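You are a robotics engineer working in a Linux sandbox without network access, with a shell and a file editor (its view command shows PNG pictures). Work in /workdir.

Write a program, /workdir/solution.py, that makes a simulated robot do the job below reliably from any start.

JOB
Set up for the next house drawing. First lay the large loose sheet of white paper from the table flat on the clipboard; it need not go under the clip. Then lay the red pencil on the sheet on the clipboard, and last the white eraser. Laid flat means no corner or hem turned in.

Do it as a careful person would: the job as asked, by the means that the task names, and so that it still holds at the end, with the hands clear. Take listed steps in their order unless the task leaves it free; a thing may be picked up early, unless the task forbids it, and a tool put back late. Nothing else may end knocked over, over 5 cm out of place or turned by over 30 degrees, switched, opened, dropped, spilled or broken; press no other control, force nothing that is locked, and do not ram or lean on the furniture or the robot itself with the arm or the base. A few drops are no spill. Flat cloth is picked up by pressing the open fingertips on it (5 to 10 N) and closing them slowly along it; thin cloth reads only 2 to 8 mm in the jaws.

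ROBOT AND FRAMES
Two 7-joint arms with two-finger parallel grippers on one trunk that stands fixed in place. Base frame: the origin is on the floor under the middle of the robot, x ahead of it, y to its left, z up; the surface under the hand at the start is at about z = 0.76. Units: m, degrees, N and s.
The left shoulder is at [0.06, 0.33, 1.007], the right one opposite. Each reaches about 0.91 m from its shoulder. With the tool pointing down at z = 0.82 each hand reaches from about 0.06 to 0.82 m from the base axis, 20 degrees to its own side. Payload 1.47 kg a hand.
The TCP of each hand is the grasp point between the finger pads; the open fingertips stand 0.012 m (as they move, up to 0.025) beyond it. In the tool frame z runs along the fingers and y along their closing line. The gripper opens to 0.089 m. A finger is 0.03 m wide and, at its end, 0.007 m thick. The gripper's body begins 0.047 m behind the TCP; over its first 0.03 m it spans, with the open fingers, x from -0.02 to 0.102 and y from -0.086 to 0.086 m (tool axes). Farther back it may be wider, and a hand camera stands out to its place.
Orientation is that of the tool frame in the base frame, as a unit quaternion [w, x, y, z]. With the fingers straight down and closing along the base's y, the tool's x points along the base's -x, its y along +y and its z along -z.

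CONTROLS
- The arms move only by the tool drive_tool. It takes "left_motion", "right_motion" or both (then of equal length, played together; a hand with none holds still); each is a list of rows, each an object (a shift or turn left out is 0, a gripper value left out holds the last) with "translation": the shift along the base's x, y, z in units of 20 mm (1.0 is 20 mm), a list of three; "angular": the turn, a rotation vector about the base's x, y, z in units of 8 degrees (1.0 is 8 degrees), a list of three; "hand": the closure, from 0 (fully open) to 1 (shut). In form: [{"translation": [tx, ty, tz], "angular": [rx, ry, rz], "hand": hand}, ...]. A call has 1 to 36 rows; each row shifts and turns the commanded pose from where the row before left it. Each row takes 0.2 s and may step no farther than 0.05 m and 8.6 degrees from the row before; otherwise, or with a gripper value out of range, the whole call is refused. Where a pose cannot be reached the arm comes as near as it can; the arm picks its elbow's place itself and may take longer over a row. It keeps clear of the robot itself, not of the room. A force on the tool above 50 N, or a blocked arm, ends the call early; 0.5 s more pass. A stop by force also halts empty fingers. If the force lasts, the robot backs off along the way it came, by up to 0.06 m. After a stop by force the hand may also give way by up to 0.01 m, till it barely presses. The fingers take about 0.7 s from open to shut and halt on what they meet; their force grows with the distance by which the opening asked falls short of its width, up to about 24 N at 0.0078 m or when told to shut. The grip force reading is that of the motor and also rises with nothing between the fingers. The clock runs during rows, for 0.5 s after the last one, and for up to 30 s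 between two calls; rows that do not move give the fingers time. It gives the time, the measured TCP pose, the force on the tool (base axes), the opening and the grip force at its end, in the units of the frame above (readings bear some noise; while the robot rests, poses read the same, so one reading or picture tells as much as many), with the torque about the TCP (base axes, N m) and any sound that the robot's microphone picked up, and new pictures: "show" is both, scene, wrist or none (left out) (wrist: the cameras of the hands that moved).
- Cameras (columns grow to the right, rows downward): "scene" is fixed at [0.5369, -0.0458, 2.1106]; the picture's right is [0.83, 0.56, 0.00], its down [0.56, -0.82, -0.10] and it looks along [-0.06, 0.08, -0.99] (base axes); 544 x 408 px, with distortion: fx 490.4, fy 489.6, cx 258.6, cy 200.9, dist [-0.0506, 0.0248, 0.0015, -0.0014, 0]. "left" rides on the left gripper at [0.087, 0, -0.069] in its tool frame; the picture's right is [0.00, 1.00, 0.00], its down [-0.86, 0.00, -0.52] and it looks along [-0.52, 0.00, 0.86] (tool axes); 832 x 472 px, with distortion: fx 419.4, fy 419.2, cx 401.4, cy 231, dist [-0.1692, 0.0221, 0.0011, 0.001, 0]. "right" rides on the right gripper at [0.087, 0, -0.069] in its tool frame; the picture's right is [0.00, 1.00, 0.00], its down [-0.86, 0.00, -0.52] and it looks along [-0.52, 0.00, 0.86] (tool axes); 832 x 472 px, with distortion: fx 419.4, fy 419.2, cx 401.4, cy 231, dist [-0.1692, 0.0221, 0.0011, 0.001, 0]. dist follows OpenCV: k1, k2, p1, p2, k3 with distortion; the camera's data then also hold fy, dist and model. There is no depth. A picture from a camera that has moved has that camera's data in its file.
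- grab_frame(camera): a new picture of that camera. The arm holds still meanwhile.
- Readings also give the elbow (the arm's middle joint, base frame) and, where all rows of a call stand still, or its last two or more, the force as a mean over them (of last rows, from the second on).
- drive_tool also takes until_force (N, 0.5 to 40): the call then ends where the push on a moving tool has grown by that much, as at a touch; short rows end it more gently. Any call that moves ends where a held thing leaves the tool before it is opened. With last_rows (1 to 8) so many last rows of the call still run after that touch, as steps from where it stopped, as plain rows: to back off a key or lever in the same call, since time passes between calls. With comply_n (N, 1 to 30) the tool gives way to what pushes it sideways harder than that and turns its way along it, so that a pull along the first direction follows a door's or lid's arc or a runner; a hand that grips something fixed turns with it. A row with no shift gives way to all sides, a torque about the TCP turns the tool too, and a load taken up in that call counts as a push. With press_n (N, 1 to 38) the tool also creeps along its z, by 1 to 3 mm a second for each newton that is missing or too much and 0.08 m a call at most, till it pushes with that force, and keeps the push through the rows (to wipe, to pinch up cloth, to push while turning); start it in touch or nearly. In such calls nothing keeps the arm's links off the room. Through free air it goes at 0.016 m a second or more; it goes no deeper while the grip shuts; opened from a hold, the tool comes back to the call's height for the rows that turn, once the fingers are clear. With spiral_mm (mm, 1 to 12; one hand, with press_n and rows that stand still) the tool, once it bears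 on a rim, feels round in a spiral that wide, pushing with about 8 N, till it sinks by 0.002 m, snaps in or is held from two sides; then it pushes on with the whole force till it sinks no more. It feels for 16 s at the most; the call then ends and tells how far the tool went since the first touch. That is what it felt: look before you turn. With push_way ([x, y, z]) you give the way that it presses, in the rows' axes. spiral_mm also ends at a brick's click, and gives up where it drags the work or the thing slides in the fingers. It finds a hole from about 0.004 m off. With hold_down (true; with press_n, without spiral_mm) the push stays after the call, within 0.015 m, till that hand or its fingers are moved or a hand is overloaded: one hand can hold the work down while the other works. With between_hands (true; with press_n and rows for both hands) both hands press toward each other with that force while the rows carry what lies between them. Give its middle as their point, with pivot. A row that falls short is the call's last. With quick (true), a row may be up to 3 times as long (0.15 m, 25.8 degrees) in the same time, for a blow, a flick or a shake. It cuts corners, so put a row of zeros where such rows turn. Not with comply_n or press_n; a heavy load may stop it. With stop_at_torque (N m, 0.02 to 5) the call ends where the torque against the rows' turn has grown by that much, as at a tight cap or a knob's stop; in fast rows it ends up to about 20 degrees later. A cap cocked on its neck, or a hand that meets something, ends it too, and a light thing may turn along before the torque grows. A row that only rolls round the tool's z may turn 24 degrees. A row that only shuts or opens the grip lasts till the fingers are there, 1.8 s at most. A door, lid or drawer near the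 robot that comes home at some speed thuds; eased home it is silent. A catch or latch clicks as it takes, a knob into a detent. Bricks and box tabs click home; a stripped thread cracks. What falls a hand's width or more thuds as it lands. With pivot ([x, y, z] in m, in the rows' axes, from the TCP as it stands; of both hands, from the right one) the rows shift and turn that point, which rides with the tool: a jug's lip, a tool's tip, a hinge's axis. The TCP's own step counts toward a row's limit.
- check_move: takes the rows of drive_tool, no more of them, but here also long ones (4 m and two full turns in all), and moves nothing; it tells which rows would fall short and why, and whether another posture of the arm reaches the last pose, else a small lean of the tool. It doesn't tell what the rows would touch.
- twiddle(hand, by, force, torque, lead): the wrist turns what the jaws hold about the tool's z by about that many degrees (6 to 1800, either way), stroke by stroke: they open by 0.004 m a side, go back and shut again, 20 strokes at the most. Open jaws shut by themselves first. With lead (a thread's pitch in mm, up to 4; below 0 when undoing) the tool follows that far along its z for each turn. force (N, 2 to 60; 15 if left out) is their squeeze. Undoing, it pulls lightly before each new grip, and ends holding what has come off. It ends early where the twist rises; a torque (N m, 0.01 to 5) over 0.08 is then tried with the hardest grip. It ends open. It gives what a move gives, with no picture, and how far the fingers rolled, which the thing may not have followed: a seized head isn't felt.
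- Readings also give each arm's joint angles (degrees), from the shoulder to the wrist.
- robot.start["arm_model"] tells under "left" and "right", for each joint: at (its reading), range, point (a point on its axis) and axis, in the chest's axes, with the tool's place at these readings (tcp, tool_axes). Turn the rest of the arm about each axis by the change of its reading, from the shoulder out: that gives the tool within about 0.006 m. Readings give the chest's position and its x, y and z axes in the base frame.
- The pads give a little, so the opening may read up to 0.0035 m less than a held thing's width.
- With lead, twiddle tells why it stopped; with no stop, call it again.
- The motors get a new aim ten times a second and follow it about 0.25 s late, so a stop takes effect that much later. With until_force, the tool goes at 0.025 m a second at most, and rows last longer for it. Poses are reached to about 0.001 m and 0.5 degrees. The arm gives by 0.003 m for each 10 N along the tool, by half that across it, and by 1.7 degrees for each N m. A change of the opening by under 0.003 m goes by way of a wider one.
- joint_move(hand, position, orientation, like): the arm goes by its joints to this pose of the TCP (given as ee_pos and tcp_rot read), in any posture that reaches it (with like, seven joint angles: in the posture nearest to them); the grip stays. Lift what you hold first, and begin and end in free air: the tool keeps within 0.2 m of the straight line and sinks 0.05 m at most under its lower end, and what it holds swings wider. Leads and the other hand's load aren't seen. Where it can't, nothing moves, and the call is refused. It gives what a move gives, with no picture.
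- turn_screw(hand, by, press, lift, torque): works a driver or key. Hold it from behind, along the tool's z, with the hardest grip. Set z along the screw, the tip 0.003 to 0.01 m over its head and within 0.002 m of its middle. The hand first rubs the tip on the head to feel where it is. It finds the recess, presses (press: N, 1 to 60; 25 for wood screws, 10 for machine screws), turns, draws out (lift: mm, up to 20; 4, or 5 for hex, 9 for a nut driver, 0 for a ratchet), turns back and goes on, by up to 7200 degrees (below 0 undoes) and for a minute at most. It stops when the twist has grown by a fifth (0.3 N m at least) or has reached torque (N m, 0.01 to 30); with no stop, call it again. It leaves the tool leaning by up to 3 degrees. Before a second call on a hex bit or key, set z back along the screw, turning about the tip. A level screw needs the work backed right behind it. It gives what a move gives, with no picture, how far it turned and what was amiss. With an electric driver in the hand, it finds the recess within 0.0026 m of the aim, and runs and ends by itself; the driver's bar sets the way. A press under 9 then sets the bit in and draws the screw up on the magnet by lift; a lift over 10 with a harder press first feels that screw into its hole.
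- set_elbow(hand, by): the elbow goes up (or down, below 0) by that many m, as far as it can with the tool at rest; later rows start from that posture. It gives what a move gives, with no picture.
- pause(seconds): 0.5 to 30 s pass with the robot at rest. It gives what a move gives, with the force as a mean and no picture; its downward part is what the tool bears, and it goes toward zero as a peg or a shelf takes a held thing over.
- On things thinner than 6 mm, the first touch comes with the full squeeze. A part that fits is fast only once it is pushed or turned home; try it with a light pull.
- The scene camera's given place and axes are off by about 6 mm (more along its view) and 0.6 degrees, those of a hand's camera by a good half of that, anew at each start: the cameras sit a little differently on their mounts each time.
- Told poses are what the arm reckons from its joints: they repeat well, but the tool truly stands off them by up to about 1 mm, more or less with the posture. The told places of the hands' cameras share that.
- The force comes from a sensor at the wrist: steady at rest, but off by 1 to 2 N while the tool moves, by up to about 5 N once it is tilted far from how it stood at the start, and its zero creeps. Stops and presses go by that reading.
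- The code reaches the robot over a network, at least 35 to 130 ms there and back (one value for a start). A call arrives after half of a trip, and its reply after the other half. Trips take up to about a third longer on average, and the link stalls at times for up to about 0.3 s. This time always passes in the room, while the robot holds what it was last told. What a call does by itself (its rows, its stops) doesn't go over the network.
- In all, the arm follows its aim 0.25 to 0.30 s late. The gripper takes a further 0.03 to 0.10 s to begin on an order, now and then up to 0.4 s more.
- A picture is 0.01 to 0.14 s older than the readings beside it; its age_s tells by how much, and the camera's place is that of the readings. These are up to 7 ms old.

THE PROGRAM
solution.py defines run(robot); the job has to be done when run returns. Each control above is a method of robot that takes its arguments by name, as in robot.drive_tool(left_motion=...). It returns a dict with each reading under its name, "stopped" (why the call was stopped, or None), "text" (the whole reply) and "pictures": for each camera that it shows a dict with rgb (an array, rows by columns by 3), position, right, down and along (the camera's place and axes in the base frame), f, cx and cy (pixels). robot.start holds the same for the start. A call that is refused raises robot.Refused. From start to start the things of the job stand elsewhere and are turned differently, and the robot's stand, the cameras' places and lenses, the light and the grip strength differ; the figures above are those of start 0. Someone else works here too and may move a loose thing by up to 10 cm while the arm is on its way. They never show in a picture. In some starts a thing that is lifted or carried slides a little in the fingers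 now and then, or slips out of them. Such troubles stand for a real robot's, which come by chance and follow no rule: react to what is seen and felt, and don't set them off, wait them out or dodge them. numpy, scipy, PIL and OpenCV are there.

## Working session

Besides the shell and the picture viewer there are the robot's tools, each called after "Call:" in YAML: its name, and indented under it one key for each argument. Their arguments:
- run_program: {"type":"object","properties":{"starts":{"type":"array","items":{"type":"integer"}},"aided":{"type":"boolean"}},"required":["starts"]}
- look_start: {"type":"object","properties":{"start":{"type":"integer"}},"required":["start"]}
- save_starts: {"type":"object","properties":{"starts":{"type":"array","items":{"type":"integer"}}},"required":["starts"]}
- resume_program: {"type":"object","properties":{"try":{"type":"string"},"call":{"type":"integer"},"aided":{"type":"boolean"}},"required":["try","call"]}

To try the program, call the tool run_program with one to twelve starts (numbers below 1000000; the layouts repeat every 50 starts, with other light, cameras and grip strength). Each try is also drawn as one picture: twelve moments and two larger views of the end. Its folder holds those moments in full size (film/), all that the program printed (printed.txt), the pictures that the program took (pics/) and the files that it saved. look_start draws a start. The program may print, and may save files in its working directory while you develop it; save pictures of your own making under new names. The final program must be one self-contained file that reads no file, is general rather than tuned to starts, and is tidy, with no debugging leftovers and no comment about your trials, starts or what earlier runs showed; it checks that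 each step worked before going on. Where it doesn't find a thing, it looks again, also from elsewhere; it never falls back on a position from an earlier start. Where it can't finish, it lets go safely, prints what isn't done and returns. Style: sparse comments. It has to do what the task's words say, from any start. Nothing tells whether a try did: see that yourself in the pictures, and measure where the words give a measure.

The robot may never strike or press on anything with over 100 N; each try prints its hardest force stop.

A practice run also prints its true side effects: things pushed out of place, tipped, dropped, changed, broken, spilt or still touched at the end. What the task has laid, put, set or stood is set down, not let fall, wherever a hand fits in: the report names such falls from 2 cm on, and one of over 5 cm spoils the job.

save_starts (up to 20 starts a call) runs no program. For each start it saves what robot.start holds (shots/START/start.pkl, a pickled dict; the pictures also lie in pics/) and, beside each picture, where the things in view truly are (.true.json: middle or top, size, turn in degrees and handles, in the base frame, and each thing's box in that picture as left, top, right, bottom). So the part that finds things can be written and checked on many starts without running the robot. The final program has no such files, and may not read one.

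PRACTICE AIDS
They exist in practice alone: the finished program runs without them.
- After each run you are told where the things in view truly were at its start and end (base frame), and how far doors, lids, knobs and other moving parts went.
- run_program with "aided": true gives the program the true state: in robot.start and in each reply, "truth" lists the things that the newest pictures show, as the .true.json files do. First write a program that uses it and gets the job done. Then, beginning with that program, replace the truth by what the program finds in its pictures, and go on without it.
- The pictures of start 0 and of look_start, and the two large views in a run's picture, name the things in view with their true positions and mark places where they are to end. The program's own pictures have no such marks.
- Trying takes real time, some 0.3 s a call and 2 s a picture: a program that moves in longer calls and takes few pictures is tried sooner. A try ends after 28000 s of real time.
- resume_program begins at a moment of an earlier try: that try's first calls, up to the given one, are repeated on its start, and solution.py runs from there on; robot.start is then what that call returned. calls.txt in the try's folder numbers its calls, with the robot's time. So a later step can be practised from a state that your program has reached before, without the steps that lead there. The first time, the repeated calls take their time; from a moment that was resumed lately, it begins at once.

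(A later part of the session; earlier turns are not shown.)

Call:
run_program:
  starts: [1,23,7,3]
  aided: true

```text
start 1: the program ran to its end; ended at 334 s after 235 calls; force stops 0; side effects: none; picture: runs/024_start1/film.png
truly, at the start (base frame, m): scrap paper sheet middle [0.48, -0.29, 0.76], its own corners [[0.373, -0.437, 0.76], [0.583, -0.44, 0.76], [0.587, -0.143, 0.76], [0.377, -0.14, 0.76]], 100% lying open; clipboard top [0.553, 0.007, 0.763], turned 166.0 degrees; two B pencil middle [0.56, 0.176, 0.764], turned 176.0 degrees; eraser middle [0.495, 0.264, 0.766], turned -23.0 degrees; clipboard middle [0.575, -0.002, 0.764], turned 166.0 degrees; pencil pot middle [0.68, 0.257, 0.81], turned -90.0 degrees; wire clip middle [0.686, -0.03, 0.765], turned to -0.8 degrees (shut -1.0, open 75.0)
truly, at the end (base frame, m): scrap paper sheet middle [0.552, 0.003, 0.764], its own corners [[0.436, 0.143, 0.763], [0.382, -0.06, 0.763], [0.668, -0.136, 0.768], [0.722, 0.067, 0.769]], 100% lying open; clipboard top [0.553, 0.007, 0.763], turned 166.0 degrees; two B pencil middle [0.658, 0.185, 0.764], turned 176.0 degrees; eraser middle [0.495, 0.264, 0.766], turned -23.0 degrees; pencil pot middle [0.68, 0.257, 0.81], turned -90.0 degrees; clipboard middle [0.575, -0.002, 0.764], turned 166.0 degrees; wire clip middle [0.686, -0.03, 0.765], turned to -0.8 degrees (shut -1.0, open 75.0); broad set square middle [0.846, 0.319, 0.761], turned -82.0 degrees; long ruler middle [0.811, -0.04, 0.761], turned 88.0 degrees; ink pad middle [0.915, 0.14, 0.767], turned -90.0 degrees; hard pencil middle [0.573, -0.55, 0.764], turned -8.0 degrees; ink pad lid middle [0.988, 0.14, 0.777], turned to 172.0 degrees (shut 0.0, open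 172.0); art brush middle [0.873, -0.07, 0.765], turned -87.0 degrees; soft pencil middle [0.568, -0.585, 0.764], turned 3.0 degrees; lamp switch middle [0.568, 0.557, 0.793], turned to 10.0 degrees (shut -10.0, open 10.0); tin lid middle [0.98, 0.35, 0.784], turned to -0.0 degrees (shut 0.0, open 110.0)
truly, parts that move: wire clip turns from -1 (shut) to 75 (open) degrees: -0.8 at the start, -0.8 to -0.8 on the way, -0.8 at the end; lamp head turns from -25 (shut) to 20 (open) degrees: 0 at the start, 0 to 0 on the way, 0 at the end; lamp switch turns from -10 (shut) to 10 (open) degrees: 10 at the start, 10 to 10 on the way, 10 at the end; ink pad lid turns from 0 (shut) to 172 (open) degrees: 172 at the start, 172 to 172 on the way, 172 at the end; tin lid turns from 0 (shut) to 110 (open) degrees: -0 at the start, -0 to -0 on the way, -0 at the end
slip at 0.42
Not done: the pencil does not lie on the sheet

start 23: the program ran to its end; ended at 289 s after 187 calls; force stops 0; side effects: none; picture: runs/024_start23/film.png
truly, at the start (base frame, m): scrap paper sheet middle [0.48, -0.29, 0.76], its own corners [[0.373, -0.437, 0.76], [0.583, -0.44, 0.76], [0.587, -0.143, 0.76], [0.377, -0.14, 0.76]], 100% lying open; clipboard top [0.597, 0.072, 0.763], turned 90.0 degrees; two B pencil middle [0.274, 0.438, 0.764], turned 60.0 degrees; eraser middle [0.425, 0.152, 0.766], turned -42.0 degrees; wire clip middle [0.591, -0.066, 0.765], turned to -0.8 degrees (shut -1.0, open 75.0); lamp head middle [0.6, 0.564, 1.061], turned to 0.0 degrees (shut -25.0, open 20.0); clipboard middle [0.593, 0.049, 0.764], turned 90.0 degrees; pencil pot middle [0.707, 0.287, 0.81], turned -90.0 degrees
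truly, at the end (base frame, m): scrap paper sheet middle [0.589, 0.072, 0.764], its own corners [[0.481, -0.074, 0.763], [0.691, -0.079, 0.766], [0.698, 0.218, 0.763], [0.488, 0.223, 0.763]], 100% lying open; clipboard top [0.597, 0.072, 0.763], turned 90.0 degrees; two B pencil middle [0.621, 0.081, 0.767], turned 89.0 degrees; eraser middle [0.561, 0.076, 0.769], turned -91.0 degrees; clipboard middle [0.593, 0.049, 0.764], turned 90.0 degrees; hard pencil middle [0.6, -0.52, 0.764], turned -8.0 degrees; wire clip middle [0.591, -0.066, 0.765], turned to -0.8 degrees (shut -1.0, open 75.0); soft pencil middle [0.595, -0.555, 0.764], turned 3.0 degrees; pencil pot middle [0.707, 0.287, 0.81], turned -90.0 degrees
truly, parts that move: wire clip turns from -1 (shut) to 75 (open) degrees: -0.8 at the start, -0.8 to -0.8 on the way, -0.8 at the end; lamp head turns from -25 (shut) to 20 (open) degrees: 0 at the start, 0 to 0 on the way, 0 at the end; shavings drawer slides from 0 (shut) to 50 (open) mm: 0 at the start, 0 to 0 on the way, 0 at the end; lamp switch turns from -10 (shut) to 10 (open) degrees: 10 at the start, 10 to 10 on the way, 10 at the end; ink pad lid turns from 0 (shut) to 172 (open) degrees: 172 at the start, 172 to 172 on the way, 172 at the end
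slip at 0.63

start 7: the program ran to its end; ended at 184 s after 114 calls; force stops 0; side effects: none; picture: runs/024_start7/film.png
truly, at the start (base frame, m): scrap paper sheet middle [0.43, -0.34, 0.76], its own corners [[0.323, -0.487, 0.76], [0.533, -0.49, 0.76], [0.537, -0.193, 0.76], [0.327, -0.19, 0.76]], 100% lying open; clipboard top [0.478, -0.016, 0.763], turned 0.0 degrees; two B pencil middle [0.301, 0.196, 0.764], turned 167.0 degrees; eraser middle [0.219, -0.097, 0.766], turned -97.0 degrees; pencil pot middle [0.53, 0.207, 0.81], turned -90.0 degrees; clipboard middle [0.455, -0.012, 0.764], turned 0.0 degrees; wire clip middle [0.34, -0.011, 0.765], turned to -0.8 degrees (shut -1.0, open 75.0); colour pencil middle [0.623, -0.5, 0.764], turned -2.0 degrees; colour pencil middle [0.613, -0.535, 0.764], turned 1.0 degrees; long ruler middle [0.661, -0.09, 0.761], turned 88.0 degrees; art brush middle [0.723, -0.12, 0.765], turned -87.0 degrees; hard pencil middle [0.423, -0.6, 0.764], turned -8.0 degrees; tumbler middle [0.808, -0.3, 0.806], turned -90.0 degrees; broad set square middle [0.696, 0.269, 0.761], turned -82.0 degrees; paint box middle [0.764, -0.46, 0.766], turned -90.0 degrees; ink pad middle [0.765, 0.09, 0.767], turned -90.0 degrees
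truly, at the end (base frame, m): scrap paper sheet middle [0.478, -0.018, 0.764], its own corners [[0.331, 0.089, 0.767], [0.327, -0.121, 0.767], [0.624, -0.126, 0.763], [0.628, 0.084, 0.763]], 100% lying open; clipboard top [0.478, -0.016, 0.763], turned 0.0 degrees; two B pencil middle [0.507, -0.021, 0.767], turned -91.0 degrees; eraser middle [0.446, -0.019, 0.769], turned -91.0 degrees; clipboard middle [0.455, -0.012, 0.764], turned 0.0 degrees; hard pencil middle [0.423, -0.6, 0.764], turned -8.0 degrees; wire clip middle [0.34, -0.011, 0.765], turned to -0.8 degrees (shut -1.0, open 75.0); soft pencil middle [0.418, -0.635, 0.764], turned 3.0 degrees; pencil pot middle [0.53, 0.207, 0.81], turned -90.0 degrees; colour pencil middle [0.623, -0.5, 0.764], turned -2.0 degrees; colour pencil middle [0.613, -0.535, 0.764], turned 1.0 degrees; long ruler middle [0.661, -0.09, 0.761], turned 88.0 degrees
truly, parts that move: wire clip turns from -1 (shut) to 75 (open) degrees: -0.8 at the start, -0.8 to -0.8 on the way, -0.8 at the end; lamp head turns from -25 (shut) to 20 (open) degrees: 0 at the start, 0 to 0 on the way, 0 at the end; lamp switch turns from -10 (shut) to 10 (open) degrees: 10 at the start, 10 to 10 on the way, 10 at the end; paint box lid turns from 0 (shut) to 172 (open) degrees: 172 at the start, 172 to 172 on the way, 172 at the end; ink pad lid turns from 0 (shut) to 172 (open) degrees: 172 at the start, 172 to 172 on the way, 172 at the end
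slip at 0.73

start 3: the program ran to its end; ended at 300 s after 175 calls; force stops 0; side effects: none; picture: runs/024_start3/film.png
truly, at the start (base frame, m): scrap paper sheet middle [0.53, -0.39, 0.76], its own corners [[0.423, -0.537, 0.76], [0.633, -0.54, 0.76], [0.637, -0.243, 0.76], [0.427, -0.24, 0.76]], 100% lying open; clipboard top [0.517, -0.088, 0.763], turned -90.0 degrees; two B pencil middle [0.384, 0.34, 0.764], turned -23.0 degrees; eraser middle [0.318, 0.264, 0.766], turned -60.0 degrees; lamp head middle [0.65, 0.464, 1.061], turned to 0.0 degrees (shut -25.0, open 20.0); wire clip middle [0.522, 0.05, 0.765], turned to -0.8 degrees (shut -1.0, open 75.0); pencil pot middle [0.648, 0.157, 0.81], turned -90.0 degrees; clipboard middle [0.521, -0.065, 0.764], turned -90.0 degrees; lamp switch middle [0.618, 0.457, 0.793], turned to 10.0 degrees (shut -10.0, open 10.0)
truly, at the end (base frame, m): scrap paper sheet middle [0.518, -0.084, 0.764], its own corners [[0.41, -0.23, 0.763], [0.62, -0.235, 0.763], [0.626, 0.062, 0.768], [0.416, 0.067, 0.769]], 100% lying open; clipboard top [0.517, -0.088, 0.763], turned -90.0 degrees; two B pencil middle [0.545, -0.091, 0.767], turned -91.0 degrees; eraser middle [0.485, -0.085, 0.769], turned -91.0 degrees; clipboard middle [0.521, -0.065, 0.764], turned -90.0 degrees; pencil pot middle [0.648, 0.157, 0.81], turned -90.0 degrees
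truly, parts that move: lamp head turns from -25 (shut) to 20 (open) degrees: 0 at the start, 0 to 0 on the way, 0 at the end; wire clip turns from -1 (shut) to 75 (open) degrees: -0.8 at the start, -0.8 to -0.8 on the way, -0.8 at the end; lamp switch turns from -10 (shut) to 10 (open) degrees: 10 at the start, 10 to 10 on the way, 10 at the end; ink pad lid turns from 0 (shut) to 172 (open) degrees: 172 at the start, 172 to 172 on the way, 172 at the end; paint box lid turns from 0 (shut) to 172 (open) degrees: 172 at the start, 172 to 172 on the way, 172 at the end; shavings drawer slides from 0 (shut) to 50 (open) mm: 0 at the start, 0 to 0 on the way, 0 at the end
slip at 0.63
```

```bash
cd /workdir && ls && cat build.sh vb.sh lg.sh && wc -l p_*.py && cat p_head.py
```

```text
__pycache__
aided.py
brief.sh
build.sh
ds.py
e2.py
ee.py
ev.py
fp.py
h_edge.py
h_slip.py
lay.py
lg.sh
lib.py
main.py
old_motion.py
p_head.py
p_motion.py
p_vision.py
pics
pp.py
pv.py
runs
sheet.py
shots
show.py
solution.py
st.py
st2.py
start0
tr.py
v
vb.sh
cd /workdir; cat p_head.py p_vision.py p_motion.py > main.py
case $1 in
 truth) cp aided.py solution.py;;
 spy) sed 's/^USE_TRUTH=True/USE_TRUTH=False/' aided.py > solution.py;;
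 final) cp main.py solution.py;;
esac
python3 -c "import main"
# usage: vb.sh run -> very brief log
grep -E '\?|>>|SHORT|held thing|take_sheet l|set_down|nudge_sheet/glide|ready_sheet/glide' runs/$1/log.txt | sed 's/lay_sheet\///; s/lay_item\///; s/carry_sheet\/take_sheet/take/; s/scrap paper //; s/stopped in row//; s/the force on the tool changed.*/force/; s/ ez[0-9.]* j7 [-0-9.]*//; s/two B //; s/  */ /g' | cut -c1-${2:-100}
# usage: lg.sh run from to
sed -n "$2,$3p" runs/$1/log.txt | grep -v grab_frame | grep -v 'look/look' | sed 's/lay_sheet\///; s/carry_sheet\/take_sheet/take/; s/press_on_sheet/press/; s/STOP stopped in row/STOP/; s/the force on the tool changed.*/force/; s/scrap paper sheet/sheet/; s/lay_item\///; s/ hand)//' | cut -c1-${4:-135}
  100 p_head.py
  586 p_motion.py
  291 p_vision.py
  977 total
"""Lay the sheet flat on the clipboard, then the red pencil and the eraser on it.

Pinching would crease the paper, so the right hand only bows it into a low arch,
and the left hand slips a finger under the arch and carries the sheet by its edge.
"""
from dataclasses import dataclass, replace
from functools import cached_property

import cv2
import numpy as np
from scipy.ndimage import map_coordinates, maximum_filter, maximum_filter1d, uniform_filter
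from scipy.spatial.transform import Rotation

DESK_Z = 0.76
SHEET_SIZE = (0.297, 0.210)
BOARD_SIZE = (0.348, 0.232)
BOARD_THICKNESS = 0.003
CLIP_SIZE, CLIP_HEIGHT, CLIP_FROM_MIDDLE = (0.05, 0.11), 0.009, 0.131
PENCIL_SIZE = (0.122, 0.008)
ERASER_SIZE = (0.042, 0.020)
POT_RADIUS, POT_HEIGHT = 0.041, 0.10
LAMP_RADIUS = 0.07

LEFT_SHOULDER = np.array([0.06, 0.33])
POSTURE = [50, -20, -20, 120, -8, 80, -150]
FULL_GAP = 0.089
FINGER_THICKNESS = 0.007
FINGERTIP = 0.0255  # beyond the TCP, with the fingers nearly shut
CAMERA_IN_TOOL = np.array([0.087, 0.0, -0.069])
CAMERA_PITCH = 31.0


class Unfinished(Exception):
    """A step of the job cannot be done."""


# ---------------------------------------------------------------- geometry

def heading(angle):
    return np.array([np.cos(np.radians(angle)), np.sin(np.radians(angle))])


def wrap(angle, period):
    return (angle + period / 2) % period - period / 2


def at_height(point, height):
    return np.array([point[0], point[1], DESK_Z + height])


@dataclass
class Shape:
    """A rectangle on the desk, grown all round by a radius."""
    centre: np.ndarray
    angle: float = 0.0
    size: tuple = (0.0, 0.0)
    radius: float = 0.0
    score: float = 0.0

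    @property
    def axes(self):
        return np.array([heading(self.angle), heading(self.angle + 90)])

    def world(self, points):
        return self.centre + np.asarray(points) @ self.axes

    def local(self, points):
        return (np.asarray(points) - self.centre) @ self.axes.T

    def distance(self, points):
        beyond = np.abs(self.local(points)) - np.array(self.size) / 2
        outside = np.linalg.norm(np.maximum(beyond, 0), axis=-1)
        return outside + np.minimum(beyond.max(axis=-1), 0) - self.radius

    def corners(self):
        return self.world(np.array([[1, 1], [-1, 1], [-1, -1], [1, -1]]) * self.size / 2)

    def outline(self):
        if self.radius:
            return self.centre + self.radius * heading(np.arange(0, 360, 10)).T
        ends = self.corners()
        return np.vstack([np.linspace(a, b, 20) for a, b in zip(ends, np.roll(ends, 1, 0))])

    def clearance(self, others):
        return min((min(self.distance(other.outline()).min(), other.distance(self.centre))
                    for other in others), default=1.0)

    def toward(self, goal, share):
        return replace(self, centre=self.centre + share * (goal.centre - self.centre),
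                       angle=self.angle + share * (goal.angle - self.angle))


def misfit(shape, other):
    """Shift and turn between two places of a thing."""
    return np.linalg.norm(shape.centre - other.centre), abs(wrap(shape.angle - other.angle, 180))


WORK_AREA = Shape(np.array([0.5, 0.0]), 0.0, (0.76, 1.4))
```

```bash
cd /workdir && cat p_motion.py
```

```text
# ---------------------------------------------------------------- arms

def tool_rotation(yaw, lean=(0.0, 0.0, 0.0)):
    """Fingers down, turned by yaw, then leant by a level rotation vector (degrees)."""
    return (Rotation.from_rotvec(lean, degrees=True)
            * Rotation.from_euler("z", yaw, degrees=True) * Rotation.from_quat([0, 1, 0, 0]))


class Arm:
    def __init__(self, robot, side):
        self.robot, self.side, self.state = robot, side, robot.start
        self.sign = 1 if side == "left" else -1

    @property
    def position(self):
        return np.array(self.state[self.side + "_ee_pos"], float)

    @property
    def rotation(self):
        return Rotation.from_quat(np.roll(self.state[self.side + "_tcp_rot"], -1))

    @property
    def gap(self):
        return self.state[self.side + "_finger_gap"]

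    @property
    def height(self):
        return self.position[2] - DESK_Z

    def attitude(self):
        """Yaw and lean, with the yaw counted the way that this wrist is free to turn."""
        _, _, z, w = (self.rotation * tool_rotation(0).inv()).as_quat()
        middle = 90 * self.sign
        yaw = middle + wrap(2 * np.degrees(np.arctan2(z, w)) - middle, 360)
        return yaw, (self.rotation * tool_rotation(yaw).inv()).as_rotvec(degrees=True)

    def line(self, position, yaw=None, lean=None, step=0.04, turn=7.5, count=1):
        start, (yaw0, lean0) = self.position, self.attitude()
        shift = np.asarray(position) - start
        roll = 0.0 if yaw is None else yaw - yaw0
        tip = np.zeros(3) if lean is None else np.asarray(lean) - lean0
        count = int(np.ceil(max(count, np.linalg.norm(shift) / step,
                                np.hypot(roll, np.linalg.norm(tip)) / turn)))
        return [(start + s * shift, tool_rotation(yaw0 + s * roll, lean0 + s * tip))
                for s in np.arange(1, count + 1) / count]

    def rows(self, poses):
        before = [(self.position, self.rotation)] + poses
        return [{"translation": ((p - p0) / 0.02).tolist(),
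                 "angular": ((r * r0.inv()).as_rotvec(degrees=True) / 8).tolist()}
                for (p0, r0), (p, r) in zip(before, poses)]

    def follow(self, poses, gap=None, **options):
        """Run through the poses, easing the fingers to gap. False if it was stopped."""
        rows = self.rows(poses)
        if gap is not None:
            for row, width in zip(rows, np.linspace(self.gap, gap, len(rows) + 1)[1:]):
                row["hand"] = float(np.clip(1 - width / FULL_GAP, 0, 1))
        for first in range(0, len(rows), 36):
            motion = {self.side + "_motion": rows[first:first + 36]}
            self.state = self.robot.drive_tool(**motion, **options)
            if self.state["stopped"]:
                return False
        return True

    def move(self, position, yaw=None, lean=None, gap=None, step=0.04, count=1, **options):
        return self.follow(self.line(position, yaw, lean, step, count=count), gap, **options)

    def rise(self, height, step=0.03):
        return self.height >= height - 0.005 or self.move(at_height(self.position, height), step=step)

    def reach(self, position, yaw, lean=(0.0, 0.0, 0.0), gap=None, step=0.04):
        """Move through free air and tell whether the tool got there."""
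        for _ in range(2):
            if not self.move(position, yaw, lean, gap, step):
                return False
            twist = (self.rotation * tool_rotation(yaw, lean).inv()).magnitude()
            if np.linalg.norm(self.position - position) < 0.002 and twist < 0.03:
                return True
        return False

    def can_reach(self, poses):
        """Whether the arm could run through these (position, yaw, lean) one after another."""
        path = self.line(*poses[0], step=0.1, turn=30)
        path += [(position, tool_rotation(yaw, lean)) for position, yaw, lean in poses[1:]]
        reply = self.robot.check_move(**{self.side + "_motion": self.rows(path)})
        return "fall short" not in reply["text"]

    def touch(self, depth, force=2.5):
        """Go down by this much at most and tell whether something was felt."""
        return not self.move(self.position - [0, 0, depth], step=0.004, until_force=force)

    def set_down(self, height):
        """Come down to this height, backing off at once from an earlier touch."""
        poses = self.line(at_height(self.position, height), step=0.0015)
        lowest, rotation = poses[-1]
        self.follow(poses[-35:] + [(lowest + [0, 0, 0.0015], rotation)], until_force=1, last_rows=1)

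    def glide(self, shift, turn=0.0):
        """Slide and turn the fingertips, keeping them pressed down."""
        poses = self.line(self.position + np.append(shift, 0), self.attitude()[0] + turn,
                          step=0.01, turn=6, count=3)
        return self.follow(poses, press_n=4)

    def press(self, point, yaw, force=4, **options):
        """Set the open fingertips on a flat thing."""
        self.rise(0.15)
        return (self.reach(at_height(point, 0.15), yaw, gap=FULL_GAP)
                and self.reach(at_height(point, 0.07), yaw)
                and not self.touch(0.04, 8) and self.touch(0.025)
                and self.move(self.position, count=2, press_n=force, **options))

    def view(self):
        return View(self.robot.grab_frame(camera=self.side)["pictures"][self.side])

    def hover(self, spot, height=0.44):
        """Aim the camera at a spot from above, well clear of the desk's things."""
        eye = at_height([np.clip(spot[0] - 0.08, 0.22, 0.40),
                         np.clip(spot[1], *((0.0, 0.28) if self.sign > 0 else (-0.46, -0.24)))],
                        height)
        ahead = np.degrees(np.arctan2(spot[0] - eye[0], height)) + 3
        lean = (0.0, np.clip(CAMERA_PITCH - ahead, -10, 25), 0.0)
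        rotation = tool_rotation(0, lean)
        place = eye - rotation.apply(CAMERA_IN_TOOL)
        twist = (self.rotation * rotation.inv()).magnitude()
        if np.linalg.norm(place - self.position) > 0.03 or twist > 0.1 or self.gap < FULL_GAP - 0.005:
            self.rise(0.15)
            self.move(place, 0, lean, FULL_GAP)
        if self.state[self.side + "_joint angles"][6] > 0:  # wound the way that hampers the wrist
            self.state = self.robot.joint_move(hand=self.side, position=place.tolist(), like=POSTURE,
                                               orientation=np.roll(rotation.as_quat(), 1).tolist())
            self.move(self.position, gap=FULL_GAP, count=4)


# ---------------------------------------------------------------- the job

THINGS = ("sheet", "clipboard", "pencil", "eraser", "pot", "lamp")
SURVEY = [(0.60, -0.46), (0.48, -0.32), (0.30, 0.28), (0.60, 0.26), (0.46, 0.03)]

ARCH_FROM_EDGE, ARCH_HEIGHT = 0.15, 0.013
ARCH_SLACKS = (0.0095, 0.013, 0.017)  # the more slack, the likelier a dent
SCOOP_TILT, SCOOP_GAP, SCOOP_DEPTH = 50.0, 0.045, 0.017
DRAG_HEIGHT, RELEASE_HEIGHT = 0.045, 0.014
SHEET_TOLERANCES = ((0.008, 2), (0.012, 4), (0.022, 6))  # shift and turn, eased after each nudge
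ITEM_GAP = {"pencil": 0.034, "eraser": 0.046}
HELD_GAP = {"pencil": (0.004, 0.011), "eraser": (0.008, 0.024)}
CARRY_HEIGHT = 0.022


def clip_of(board):
    return Shape(board.world([-CLIP_FROM_MIDDLE, 0]), board.angle, CLIP_SIZE)


def sheet_goal(board, sheet):
    """The sheet squarely on the board, its foot just inside the end away from the clip.

    A sheet that already lies in front of the clip stays there, as it would not slide over it."""
    along = (BOARD_SIZE[0] - SHEET_SIZE[0]) / 2 - 0.002
    before_clip = (SHEET_SIZE[0] + CLIP_SIZE[0]) / 2 - CLIP_FROM_MIDDLE
    if board.distance(sheet.centre) < 0 and board.local(sheet.centre)[0] > before_clip - 0.003:
        along = before_clip + 0.002
    return replace(sheet, centre=board.world([along, 0]),
                   angle=sheet.angle + wrap(board.angle - sheet.angle, 180))


def scoop_pose(edge, outward, depth, height, gap):
    """The tilted hand with its lower fingertip depth under an edge and height over the desk."""
    yaw = outward - 90
    lean = np.append(-SCOOP_TILT * heading(yaw), 0)
    rotation = tool_rotation(yaw, lean)
    pad = rotation.apply([0, gap / 2, FINGERTIP])
    lowest = rotation.apply([0, gap / 2 + FINGER_THICKNESS, FINGERTIP])
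    return at_height(edge - depth * heading(outward) - pad[:2], height - lowest[2]), yaw, lean


@dataclass
class Grasp:
    """Where the fingertips meet on the desk, and how the hand stands over them."""
    point: np.ndarray
    yaw: float
    lean: np.ndarray

    def pose(self, height):
        tips = tool_rotation(self.yaw, self.lean).apply([0, 0, FINGERTIP])
        return at_height(self.point, height) - tips, self.yaw, self.lean

    def outline(self):
        """What the hand and its camera cover up to the pot's height."""
        middle = self.pose(0)[0][:2]
        middle = middle + 2.5 * (middle - self.point)
        return [Shape(middle, self.yaw, (0.05, 0.14)),
                Shape(middle - 0.055 * heading(self.yaw), self.yaw, (0.11, 0.05))]

    def wrist(self):
        return Shape(self.point - tool_rotation(self.yaw, self.lean).apply([0, 0, 0.28])[:2], radius=0.065)

    def moved(self, point, yaw):
        turn = Rotation.from_euler("z", yaw - self.yaw, degrees=True)
        return Grasp(point, yaw, turn.apply(self.lean))


class Job:
    def __init__(self, robot):
        self.left, self.right = Arm(robot, "left"), Arm(robot, "right")
        self.seen = {}
        self.carried = set()
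        self.clutter = np.empty((0, 2))
        self.sheet_home = None

    # ------------------------------------------------------------ looking

    def look(self, spot, height=0.44):
        arm = self.right if spot[1] < -0.15 else self.left
        if arm is self.left and self.right.position[1] > -0.23:
            self.park_right()
        arm.hover(spot, height)
        return arm.view()

    def park_right(self):
        self.right.rise(0.15)
        self.right.move(at_height([0.38, min(self.right.position[1], -0.32)], 0.3), 0)

    def watch(self, spot):
        """Put the left hand where it sees a spot from the side and leaves room for the right."""
        self.left.hover([spot[0], max(spot[1] + 0.3, 0)])

    def find(self, view, name):
        if name == "clipboard" and name in self.seen:
            return view.clipboard_near(self.seen[name])
        if name == "eraser":
            return view.eraser or view.eraser_on(view.sheet or self.seen["sheet"],
                                                 clip_of(self.seen["clipboard"]))
        return getattr(view, name)

    def survey(self):
        views = [self.look(spot, 0.47) for spot in SURVEY]
        for name in THINGS:
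            found = [(shape.score - 0.3 * np.linalg.norm(shape.centre - view.middle), shape)
                     for view in views if (shape := getattr(view, name))]
            if found:
                self.seen[name] = max(found, key=lambda entry: entry[0])[1]
        self.clutter = np.vstack([view.clutter for view in views[:2]])
        for shape in self.known(*THINGS):
            self.clutter = self.clutter[shape.distance(self.clutter) > 0.012]

    def locate(self, name):
        """Look for a thing where it was last seen, then all over the desk."""
        places = [((x, y), 0.45) for x in (0.42, 0.58, 0.28)
                  for y in ((-0.32, 0.0, 0.28) if name == "sheet" else (0.28, 0.0, -0.32))]
        if name in self.seen:
            last = self.seen[name].centre
            places = [(last, 0.44), (last + [-0.08, -0.1], 0.36)] + places
        for spot, height in places:
            shape = self.find(self.look(spot, height), name)
            if shape and np.linalg.norm(shape.centre - spot) > 0.06:
                shape = self.find(self.look(shape.centre), name) or shape
            if shape:
                self.seen[name] = shape
                return shape
        raise Unfinished(f"the {name} was not found")

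    def known(self, *names):
        return [self.seen[name] for name in names if name in self.seen]

    def sheet_is_at(self, place):
        """Whether the left hand's camera sees the sheet there, past the right hand."""
        shape, seen, _ = self.left.view().fit_edges(place, 0.002, 0.07, slack=0.016)
        shift, turn = misfit(shape, place)
        return both_ways(seen) > 0.2 and shift < 0.016 and turn < 5

    # ------------------------------------------------------------ the sheet

    def plan_turn(self, sheet, goal):
        """A pivot near the sheet's first place and a turn about it that sweeps nothing away."""
        board = self.seen["clipboard"].outline()
        things = np.vstack([self.clutter, board]
                           + [shape.outline() for shape in self.known("pencil", "eraser", "pot")])
        steps = np.arange(-0.1, 0.101, 0.01)
        shifts = np.stack(np.meshgrid(steps, steps), -1).reshape(-1, 1, 2)
        turn = goal.angle - sheet.angle
        plans = []
        for angle in (turn, turn - np.copysign(180, turn)):
            if abs(angle) < 115:
                sweep = [Shape(self.sheet_home, sheet.angle + part, SHEET_SIZE)
                         for part in np.linspace(0, angle, 20)]
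                room = np.min([place.distance(things - shifts).min(1) for place in sweep], 0)
                margin = sweep[-1].distance(board - shifts).min(1)
                cost = (np.linalg.norm(shifts[:, 0], axis=1) + 1e-4 * abs(angle)
                        + 5 * np.maximum(0.015 - room, 0) + 3 * np.maximum(0.035 - margin, 0))
                plans.append((cost.min(), self.sheet_home + shifts[cost.argmin(), 0], angle))
        return min(plans, key=lambda plan: plan[0])[1:]

    def ready_sheet(self, sheet, goal, trust):
        """Slide the sheet clear of the clipboard and turn it square to it."""
        left, right, board = self.left, self.right, self.seen["clipboard"]
        pivot, turn = self.plan_turn(sheet, goal)
        if "sheet" not in self.carried and board.clearance([sheet]) < 0.004:
            # The sheet's end may lie under the clipboard, which must not come along.
            left.press(board.centre + [0, 0.05], 90 if abs(board.axes[0, 1]) > 0.7 else 20,
                       force=3, hold_down=True)
        else:
            self.watch(sheet.centre)
        off_board = np.clip(0.06 - board.distance(sheet.centre), 0, 0.06)
        slid = (right.press(sheet.centre - [0, off_board], min(0.0, -turn))
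                and right.glide(pivot - sheet.centre))
        left.rise(0.15)
        if slid:
            self.seen["sheet"] = sheet = replace(sheet, centre=pivot)
            self.watch(pivot)
            slid = self.sheet_is_at(sheet) or trust
        slid = slid and right.glide(np.zeros(2), turn)
        right.rise(0.15)
        return slid

    def nudge_sheet(self, sheet, goal):
        """Slide the sheet home with the fingertips, set beside whatever lies on it."""
        board = self.seen["clipboard"]
        low, tall = self.known("pencil", "eraser") + [clip_of(board)], self.known("pot")

        def cost(option):
            spot, yaw = option
            tips = Shape(sheet.world(spot), yaw, (0.03, 0.105))
            room = min(tips.clearance(low), *(-place.distance(tips.corners()).max() for place in (sheet, board)))
            hand = Grasp(goal.world(spot), yaw, np.zeros(3)).outline()
            return (np.linalg.norm(spot) + 1e-4 * abs(yaw - 30) + 20 * max(0.015 - room, 0)
                    + 20 * max(0.025 - min(part.clearance(tall) for part in hand), 0))

        yaws = wrap(sheet.angle + np.array([0, 90]) - 55, 180) + 55
        spot, yaw = min((((along, across), yaw) for along in np.arange(-0.1, 0.11, 0.025)
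                         for across in np.arange(-0.06, 0.07, 0.03) for yaw in yaws), key=cost)
        if self.left.press(sheet.world(spot), yaw):
            self.left.glide(goal.world(spot) - sheet.world(spot), goal.angle - sheet.angle)
            self.seen["sheet"] = goal
        self.left.rise(0.15)

    def choose_hold(self, sheet, goal):
        """The point on the sheet's left edge to take it by, and that edge's outward angle."""
        quarter = round((110 - sheet.angle) / 90)
        across, along = SHEET_SIZE if quarter % 2 == 0 else SHEET_SIZE[::-1]
        outward = 90 * quarter

        def cost(hold):
            hands = [Shape(place.world(hold + 0.09 * heading(outward) + 0.03 * heading(outward + 90)),
                           place.angle + outward, (0.20, 0.15))
                     for place in (sheet, sheet.toward(goal, 0.7), goal)]
            finger = Shape(sheet.world(hold + 0.02 * heading(outward)),
                           sheet.angle + outward, (0.06, 0.03))
            room = min(hand.clearance(self.known("pot", "lamp")) for hand in hands)
            return (0.1 * abs(hold @ heading(outward + 90)) + max(0.025 - room, 0)
                    + max(0.01 - finger.clearance(self.known("pencil", "eraser")), 0))

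        limit = along / 2 - 0.06
        holds = [across / 2 * heading(outward) + offset * heading(outward + 90)
                 for offset in np.linspace(-limit, limit, 11)]
        return min(holds, key=cost), outward

    def bow_sheet(self, edge):
        """Close the right hand on the sheet until its edge is seen to stand clear of the desk."""
        right, view = self.right, self.left.view()
        flat, start = view.edge_offset(edge), right.gap
        slope = (view.eye[2] - DESK_Z) / edge.local(view.eye[:2])[0]
        for slack in ARCH_SLACKS:
            right.move(right.position, gap=start - slack, count=3, press_n=4, hold_down=True)
            if slope * (flat - self.left.view().edge_offset(edge)) > ARCH_HEIGHT:
                return True
        return False

    def take_sheet(self, sheet, edge, trust):
        """Bow the sheet with the right hand and take its raised edge with the left."""
        left, right = self.left, self.right
        middle = edge.world([-ARCH_FROM_EDGE, 0])
        self.watch(edge.world([-0.1, 0]))
        if not (right.press(middle, edge.angle - 180) and (self.sheet_is_at(sheet) or trust)):
            return False

        def pose(depth, height, gap=SCOOP_GAP):
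            return scoop_pose(edge.centre, edge.angle, depth, height, gap)

        under = (self.bow_sheet(edge)
                 and left.move(*pose(-0.03, 0.12), gap=SCOOP_GAP)
                 and left.reach(*pose(-0.012, 0.006), step=0.02)
                 and left.reach(*pose(0, 0.002), step=0.006)
                 and left.reach(*pose(SCOOP_DEPTH, 0.002), step=0.004))
        right.move(right.position, gap=FULL_GAP, count=4, press_n=4, hold_down=True)
        if under:
            left.move(*pose(SCOOP_DEPTH, 0.01, 0), gap=0, count=8)
        right.move(at_height(edge.world([-ARCH_FROM_EDGE - 0.03, 0]), 0.2))
        return under and left.gap > 0.0005

    def carry_sheet(self, sheet, goal, trust):
        left = self.left
        hold, outward = self.choose_hold(sheet, goal)

        def pose(place, height):
            return scoop_pose(place.world(hold), place.angle + outward, SCOOP_DEPTH, height, 0)

        held = self.take_sheet(sheet, Shape(sheet.world(hold), sheet.angle + outward), trust)
        place = sheet
        if held:
            self.carried.add("sheet")
            self.park_right()
            start, end = sheet.world(hold), goal.world(hold)
            distance = max(np.linalg.norm(end - start), 0.04)
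            # It comes down over the last stretch, so that its tail is never pushed back.
            arrived = (left.move(*pose(sheet, DRAG_HEIGHT), step=0.015)
                       and left.move(*pose(sheet.toward(goal, 1 - 0.04 / distance), DRAG_HEIGHT), step=0.02)
                       and left.move(*pose(goal, RELEASE_HEIGHT), step=0.012))
            gone = np.linalg.norm((left.position - pose(sheet, 0)[0])[:2])
            place = goal if arrived else sheet.toward(goal, min(gone / distance, 1))
            if not arrived and left.gap > 0.0005:
                left.move(*pose(place, RELEASE_HEIGHT), step=0.012)
        self.seen["sheet"] = place
        if left.height < 0.1:
            opening = left.rotation.apply([0, (left.gap - 0.02) / 2, 0])
            left.move(left.position + opening, gap=0.02, count=4)
            left.move(left.position + np.append(0.03 * heading(place.angle + outward), 0.004), step=0.008)
        left.rise(0.16)
        self.right.rise(0.2)
        return held

    def lay_sheet(self):
        """Bring the sheet onto the clipboard, or make sure that it still lies there."""
        settled = int("sheet" in self.carried)
        nudges, failures, readied = 0, 0, False
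        for _ in range(12):
            board, sheet = self.locate("clipboard"), self.locate("sheet")
            if self.sheet_home is None:
                self.sheet_home = sheet.centre
            goal = sheet_goal(board, sheet)
            shift, turn = misfit(sheet, goal)
            most_shift, most_turn = SHEET_TOLERANCES[min(settled + nudges, 2)]
            if shift < most_shift and turn < most_turn:
                return
            loaded = settled and sheet.clearance(self.known("pencil", "eraser")) < 0
            if board.distance(sheet.centre) < 0 and turn < 25 and nudges < 4:
                self.nudge_sheet(sheet, goal)
                nudges += 1
            elif loaded:
                break
            elif turn > 22 or board.clearance([sheet]) < (0.016 if readied else 0.026):
                readied = self.ready_sheet(sheet, goal, failures > 1)
                failures = 0 if readied else failures + 1
            else:
                failures = 0 if self.carry_sheet(sheet, goal, failures > 1) else failures + 1
                nudges = 0
        raise Unfinished("the sheet does not lie square on the clipboard")

    # ------------------------------------------------------------ pencil and eraser

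    def choose_grasp(self, name, item):
        """The grasp in reach that keeps the hand clearest of what stands and lies around."""
        tall, lamps = self.known("pot", "lamp"), self.known("lamp")
        low = [shape for shape in self.known("clipboard", "pencil", "eraser")
               if shape is not self.seen[name] and shape.distance(item.centre) > 0]
        tilts = [(LEFT_SHOULDER, tilt) for tilt in (0, 7, 14, 20)] + [(lamp.centre, 14) for lamp in lamps]
        options = []
        for offset in (0, -0.015, 0.015, -0.03, 0.03) if name == "pencil" else (0,):
            point = item.world([offset, 0])
            fingers = Shape(point, item.angle, (0.03, ITEM_GAP[name] + 2 * FINGER_THICKNESS))
            for yaw in wrap(item.angle - 70, 180) + np.array([-110, 70, 250]):
                for origin, tilt in tilts if -70 < yaw < 215 else ():
                    away = (point - origin) / np.linalg.norm(point - origin)
                    grasp = Grasp(point, yaw, tilt * np.array([-away[1], away[0], 0]))
                    room = min([part.clearance(tall) for part in grasp.outline()]
                               + [grasp.wrist().clearance(lamps) + 0.015])
                    cost = (0.2 * abs(offset) + 1e-4 * abs(yaw - 70) + 1e-3 * tilt
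                            + 2 * max(0.02 - room, 0) + max(0.003 - fingers.clearance(low), 0))
                    options.append((cost, grasp))
        for _, grasp in sorted(options, key=lambda option: option[0]):
            if self.left.can_reach([grasp.pose(0.115), grasp.pose(0)]):
                return grasp
        raise Unfinished(f"the {name} is out of reach")

    def pick(self, name, trust):
        """Take a thing off the desk; gives the grasp, or None."""
        arm, item = self.left, self.seen[name]
        grasp = self.choose_grasp(name, item)
        arm.reach(*grasp.pose(0.115), gap=FULL_GAP)
        close = self.find(arm.view(), name)
        if close:
            self.seen[name] = close
            shift, turn = misfit(item, close)
            if shift > 0.02 or turn > 12:
                return None
            turn = wrap(close.angle - item.angle, 180)
            point = Shape(close.centre, item.angle + turn).world(item.local(grasp.point))
            grasp = grasp.moved(point, grasp.yaw + turn)
        elif not trust:
            return None
        gap, (narrow, wide) = ITEM_GAP[name], HELD_GAP[name]
        lengthwise, crosswise, _ = np.abs(tool_rotation(grasp.yaw, grasp.lean).as_matrix()[2])
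        floor = grasp.pose(0.015 * lengthwise + (gap / 2 + FINGER_THICKNESS) * crosswise)[0][2]
        if (arm.move(*grasp.pose(0.095), gap=gap, count=3) and arm.reach(*grasp.pose(0.06))
                and not arm.touch(arm.position[2] - floor - 0.016, 8)
                and arm.touch(0.026) and arm.position[2] < floor + 0.005):
            on_paper = self.seen["sheet"].distance(grasp.point) < 0.03
            arm.move(arm.position + [0, 0, 0.003 if on_paper else 0.0015])
            arm.move(arm.position - [0, 0, crosswise * (gap - wide) / 2], gap=0, count=2)
            if narrow < arm.gap < wide:
                return grasp
            arm.move(arm.position + [0, 0, crosswise * gap / 2], gap=max(gap, arm.gap + 0.01), count=3)
        arm.rise(0.14)
        return None

    def item_spot(self, name):
        """Where on the sheet a thing goes, and the hand's yaw there."""
        sheet = self.seen["sheet"]
        yaw = wrap(sheet.angle - 55, 90) + 55
        others = self.known("eraser" if name == "pencil" else "pencil")
        side = -1 if name == "pencil" else 1
        spots = Shape(sheet.centre, yaw).world([[0, 0.03 * side], [0, -0.03 * side], [0.05, 0.05],
                                                [-0.05, -0.05], [0.05, -0.05], [-0.05, 0.05]])
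        return max(spots, key=lambda spot: min(Shape(spot, yaw, (0.05, 0.055)).clearance(others), 0.02)), yaw

    def carry_item(self, name, grasp):
        """Carry the held thing low over the desk, round the pot, and set it down."""
        arm, item = self.left, self.seen[name]
        spot, yaw = self.item_spot(name)
        offset = Shape(grasp.point, grasp.yaw).local(item.centre)
        route = [grasp, grasp.moved(Shape(spot, yaw).world(-offset), yaw)]
        for pot in self.known("pot"):
            path = [grasp.moved(grasp.point + share * (route[-1].point - grasp.point),
                                grasp.yaw + share * (yaw - grasp.yaw)) for share in np.linspace(0, 1, 12)]
            room = [pot.clearance(step.outline() + [Shape(step.point, step.yaw, item.size)])
                    for step in path]
            if min(room) < min(0.025, room[0] - 0.003):
                front = min(pot.centre[0] - POT_RADIUS - 0.14, grasp.point[0])
                route[1:1] = [grasp.moved(np.array([front, grasp.point[1]]), grasp.yaw),
                              grasp.moved(np.array([front, spot[1]]), yaw)]
        held, level = arm.gap, arm.height + 0.002
        if self.seen["clipboard"].distance(grasp.point) > 0:
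            level += BOARD_THICKNESS
        self.carried.add(name)
        for step in route:
            if not arm.move(*step.pose(CARRY_HEIGHT), step=0.025) or arm.gap < held / 2:
                break
        if arm.gap > held / 2:
            arm.set_down(level)  # pressing on it would make the sheet creep
            arm.move(arm.position, gap=held + 0.016, count=5)
        self.seen[name] = replace(item, centre=arm.position[:2])
        arm.move(at_height(arm.position, 0.08), step=0.015)
        arm.rise(0.15)

    def lies_on_sheet(self, name):
        return self.seen["sheet"].distance(self.locate(name).corners()).max() < -0.008

    def lay_item(self, name):
        failures = 0
        for _ in range(8):
            if self.lies_on_sheet(name):
                return
            grasp = self.pick(name, failures > 0)
            failures = 0 if grasp else failures + 1
            if grasp:
                self.carry_item(name, grasp)
                self.locate(name)
                self.lay_sheet()
        raise Unfinished(f"the {name} does not lie on the sheet")

    # ------------------------------------------------------------ all of it

    def run(self):
        self.survey()
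        self.lay_sheet()
        for _ in range(3):
            self.lay_item("pencil")
            self.lay_item("eraser")
            if self.lies_on_sheet("pencil"):
                return
        raise Unfinished("the pencil does not stay on the sheet")

    def let_go(self):
        for arm in (self.left, self.right):
            if arm.height < 0.1 and arm.gap < 0.03:
                arm.touch(max(arm.height - FINGERTIP, 0) + 0.003)
                arm.move(arm.position, gap=arm.gap + 0.02, count=5)
            arm.rise(0.2)


def run(robot):
    job = Job(robot)
    try:
        job.run()
    except (Unfinished, robot.Refused) as trouble:
        print("Not done:", trouble)
        job.let_go()
```

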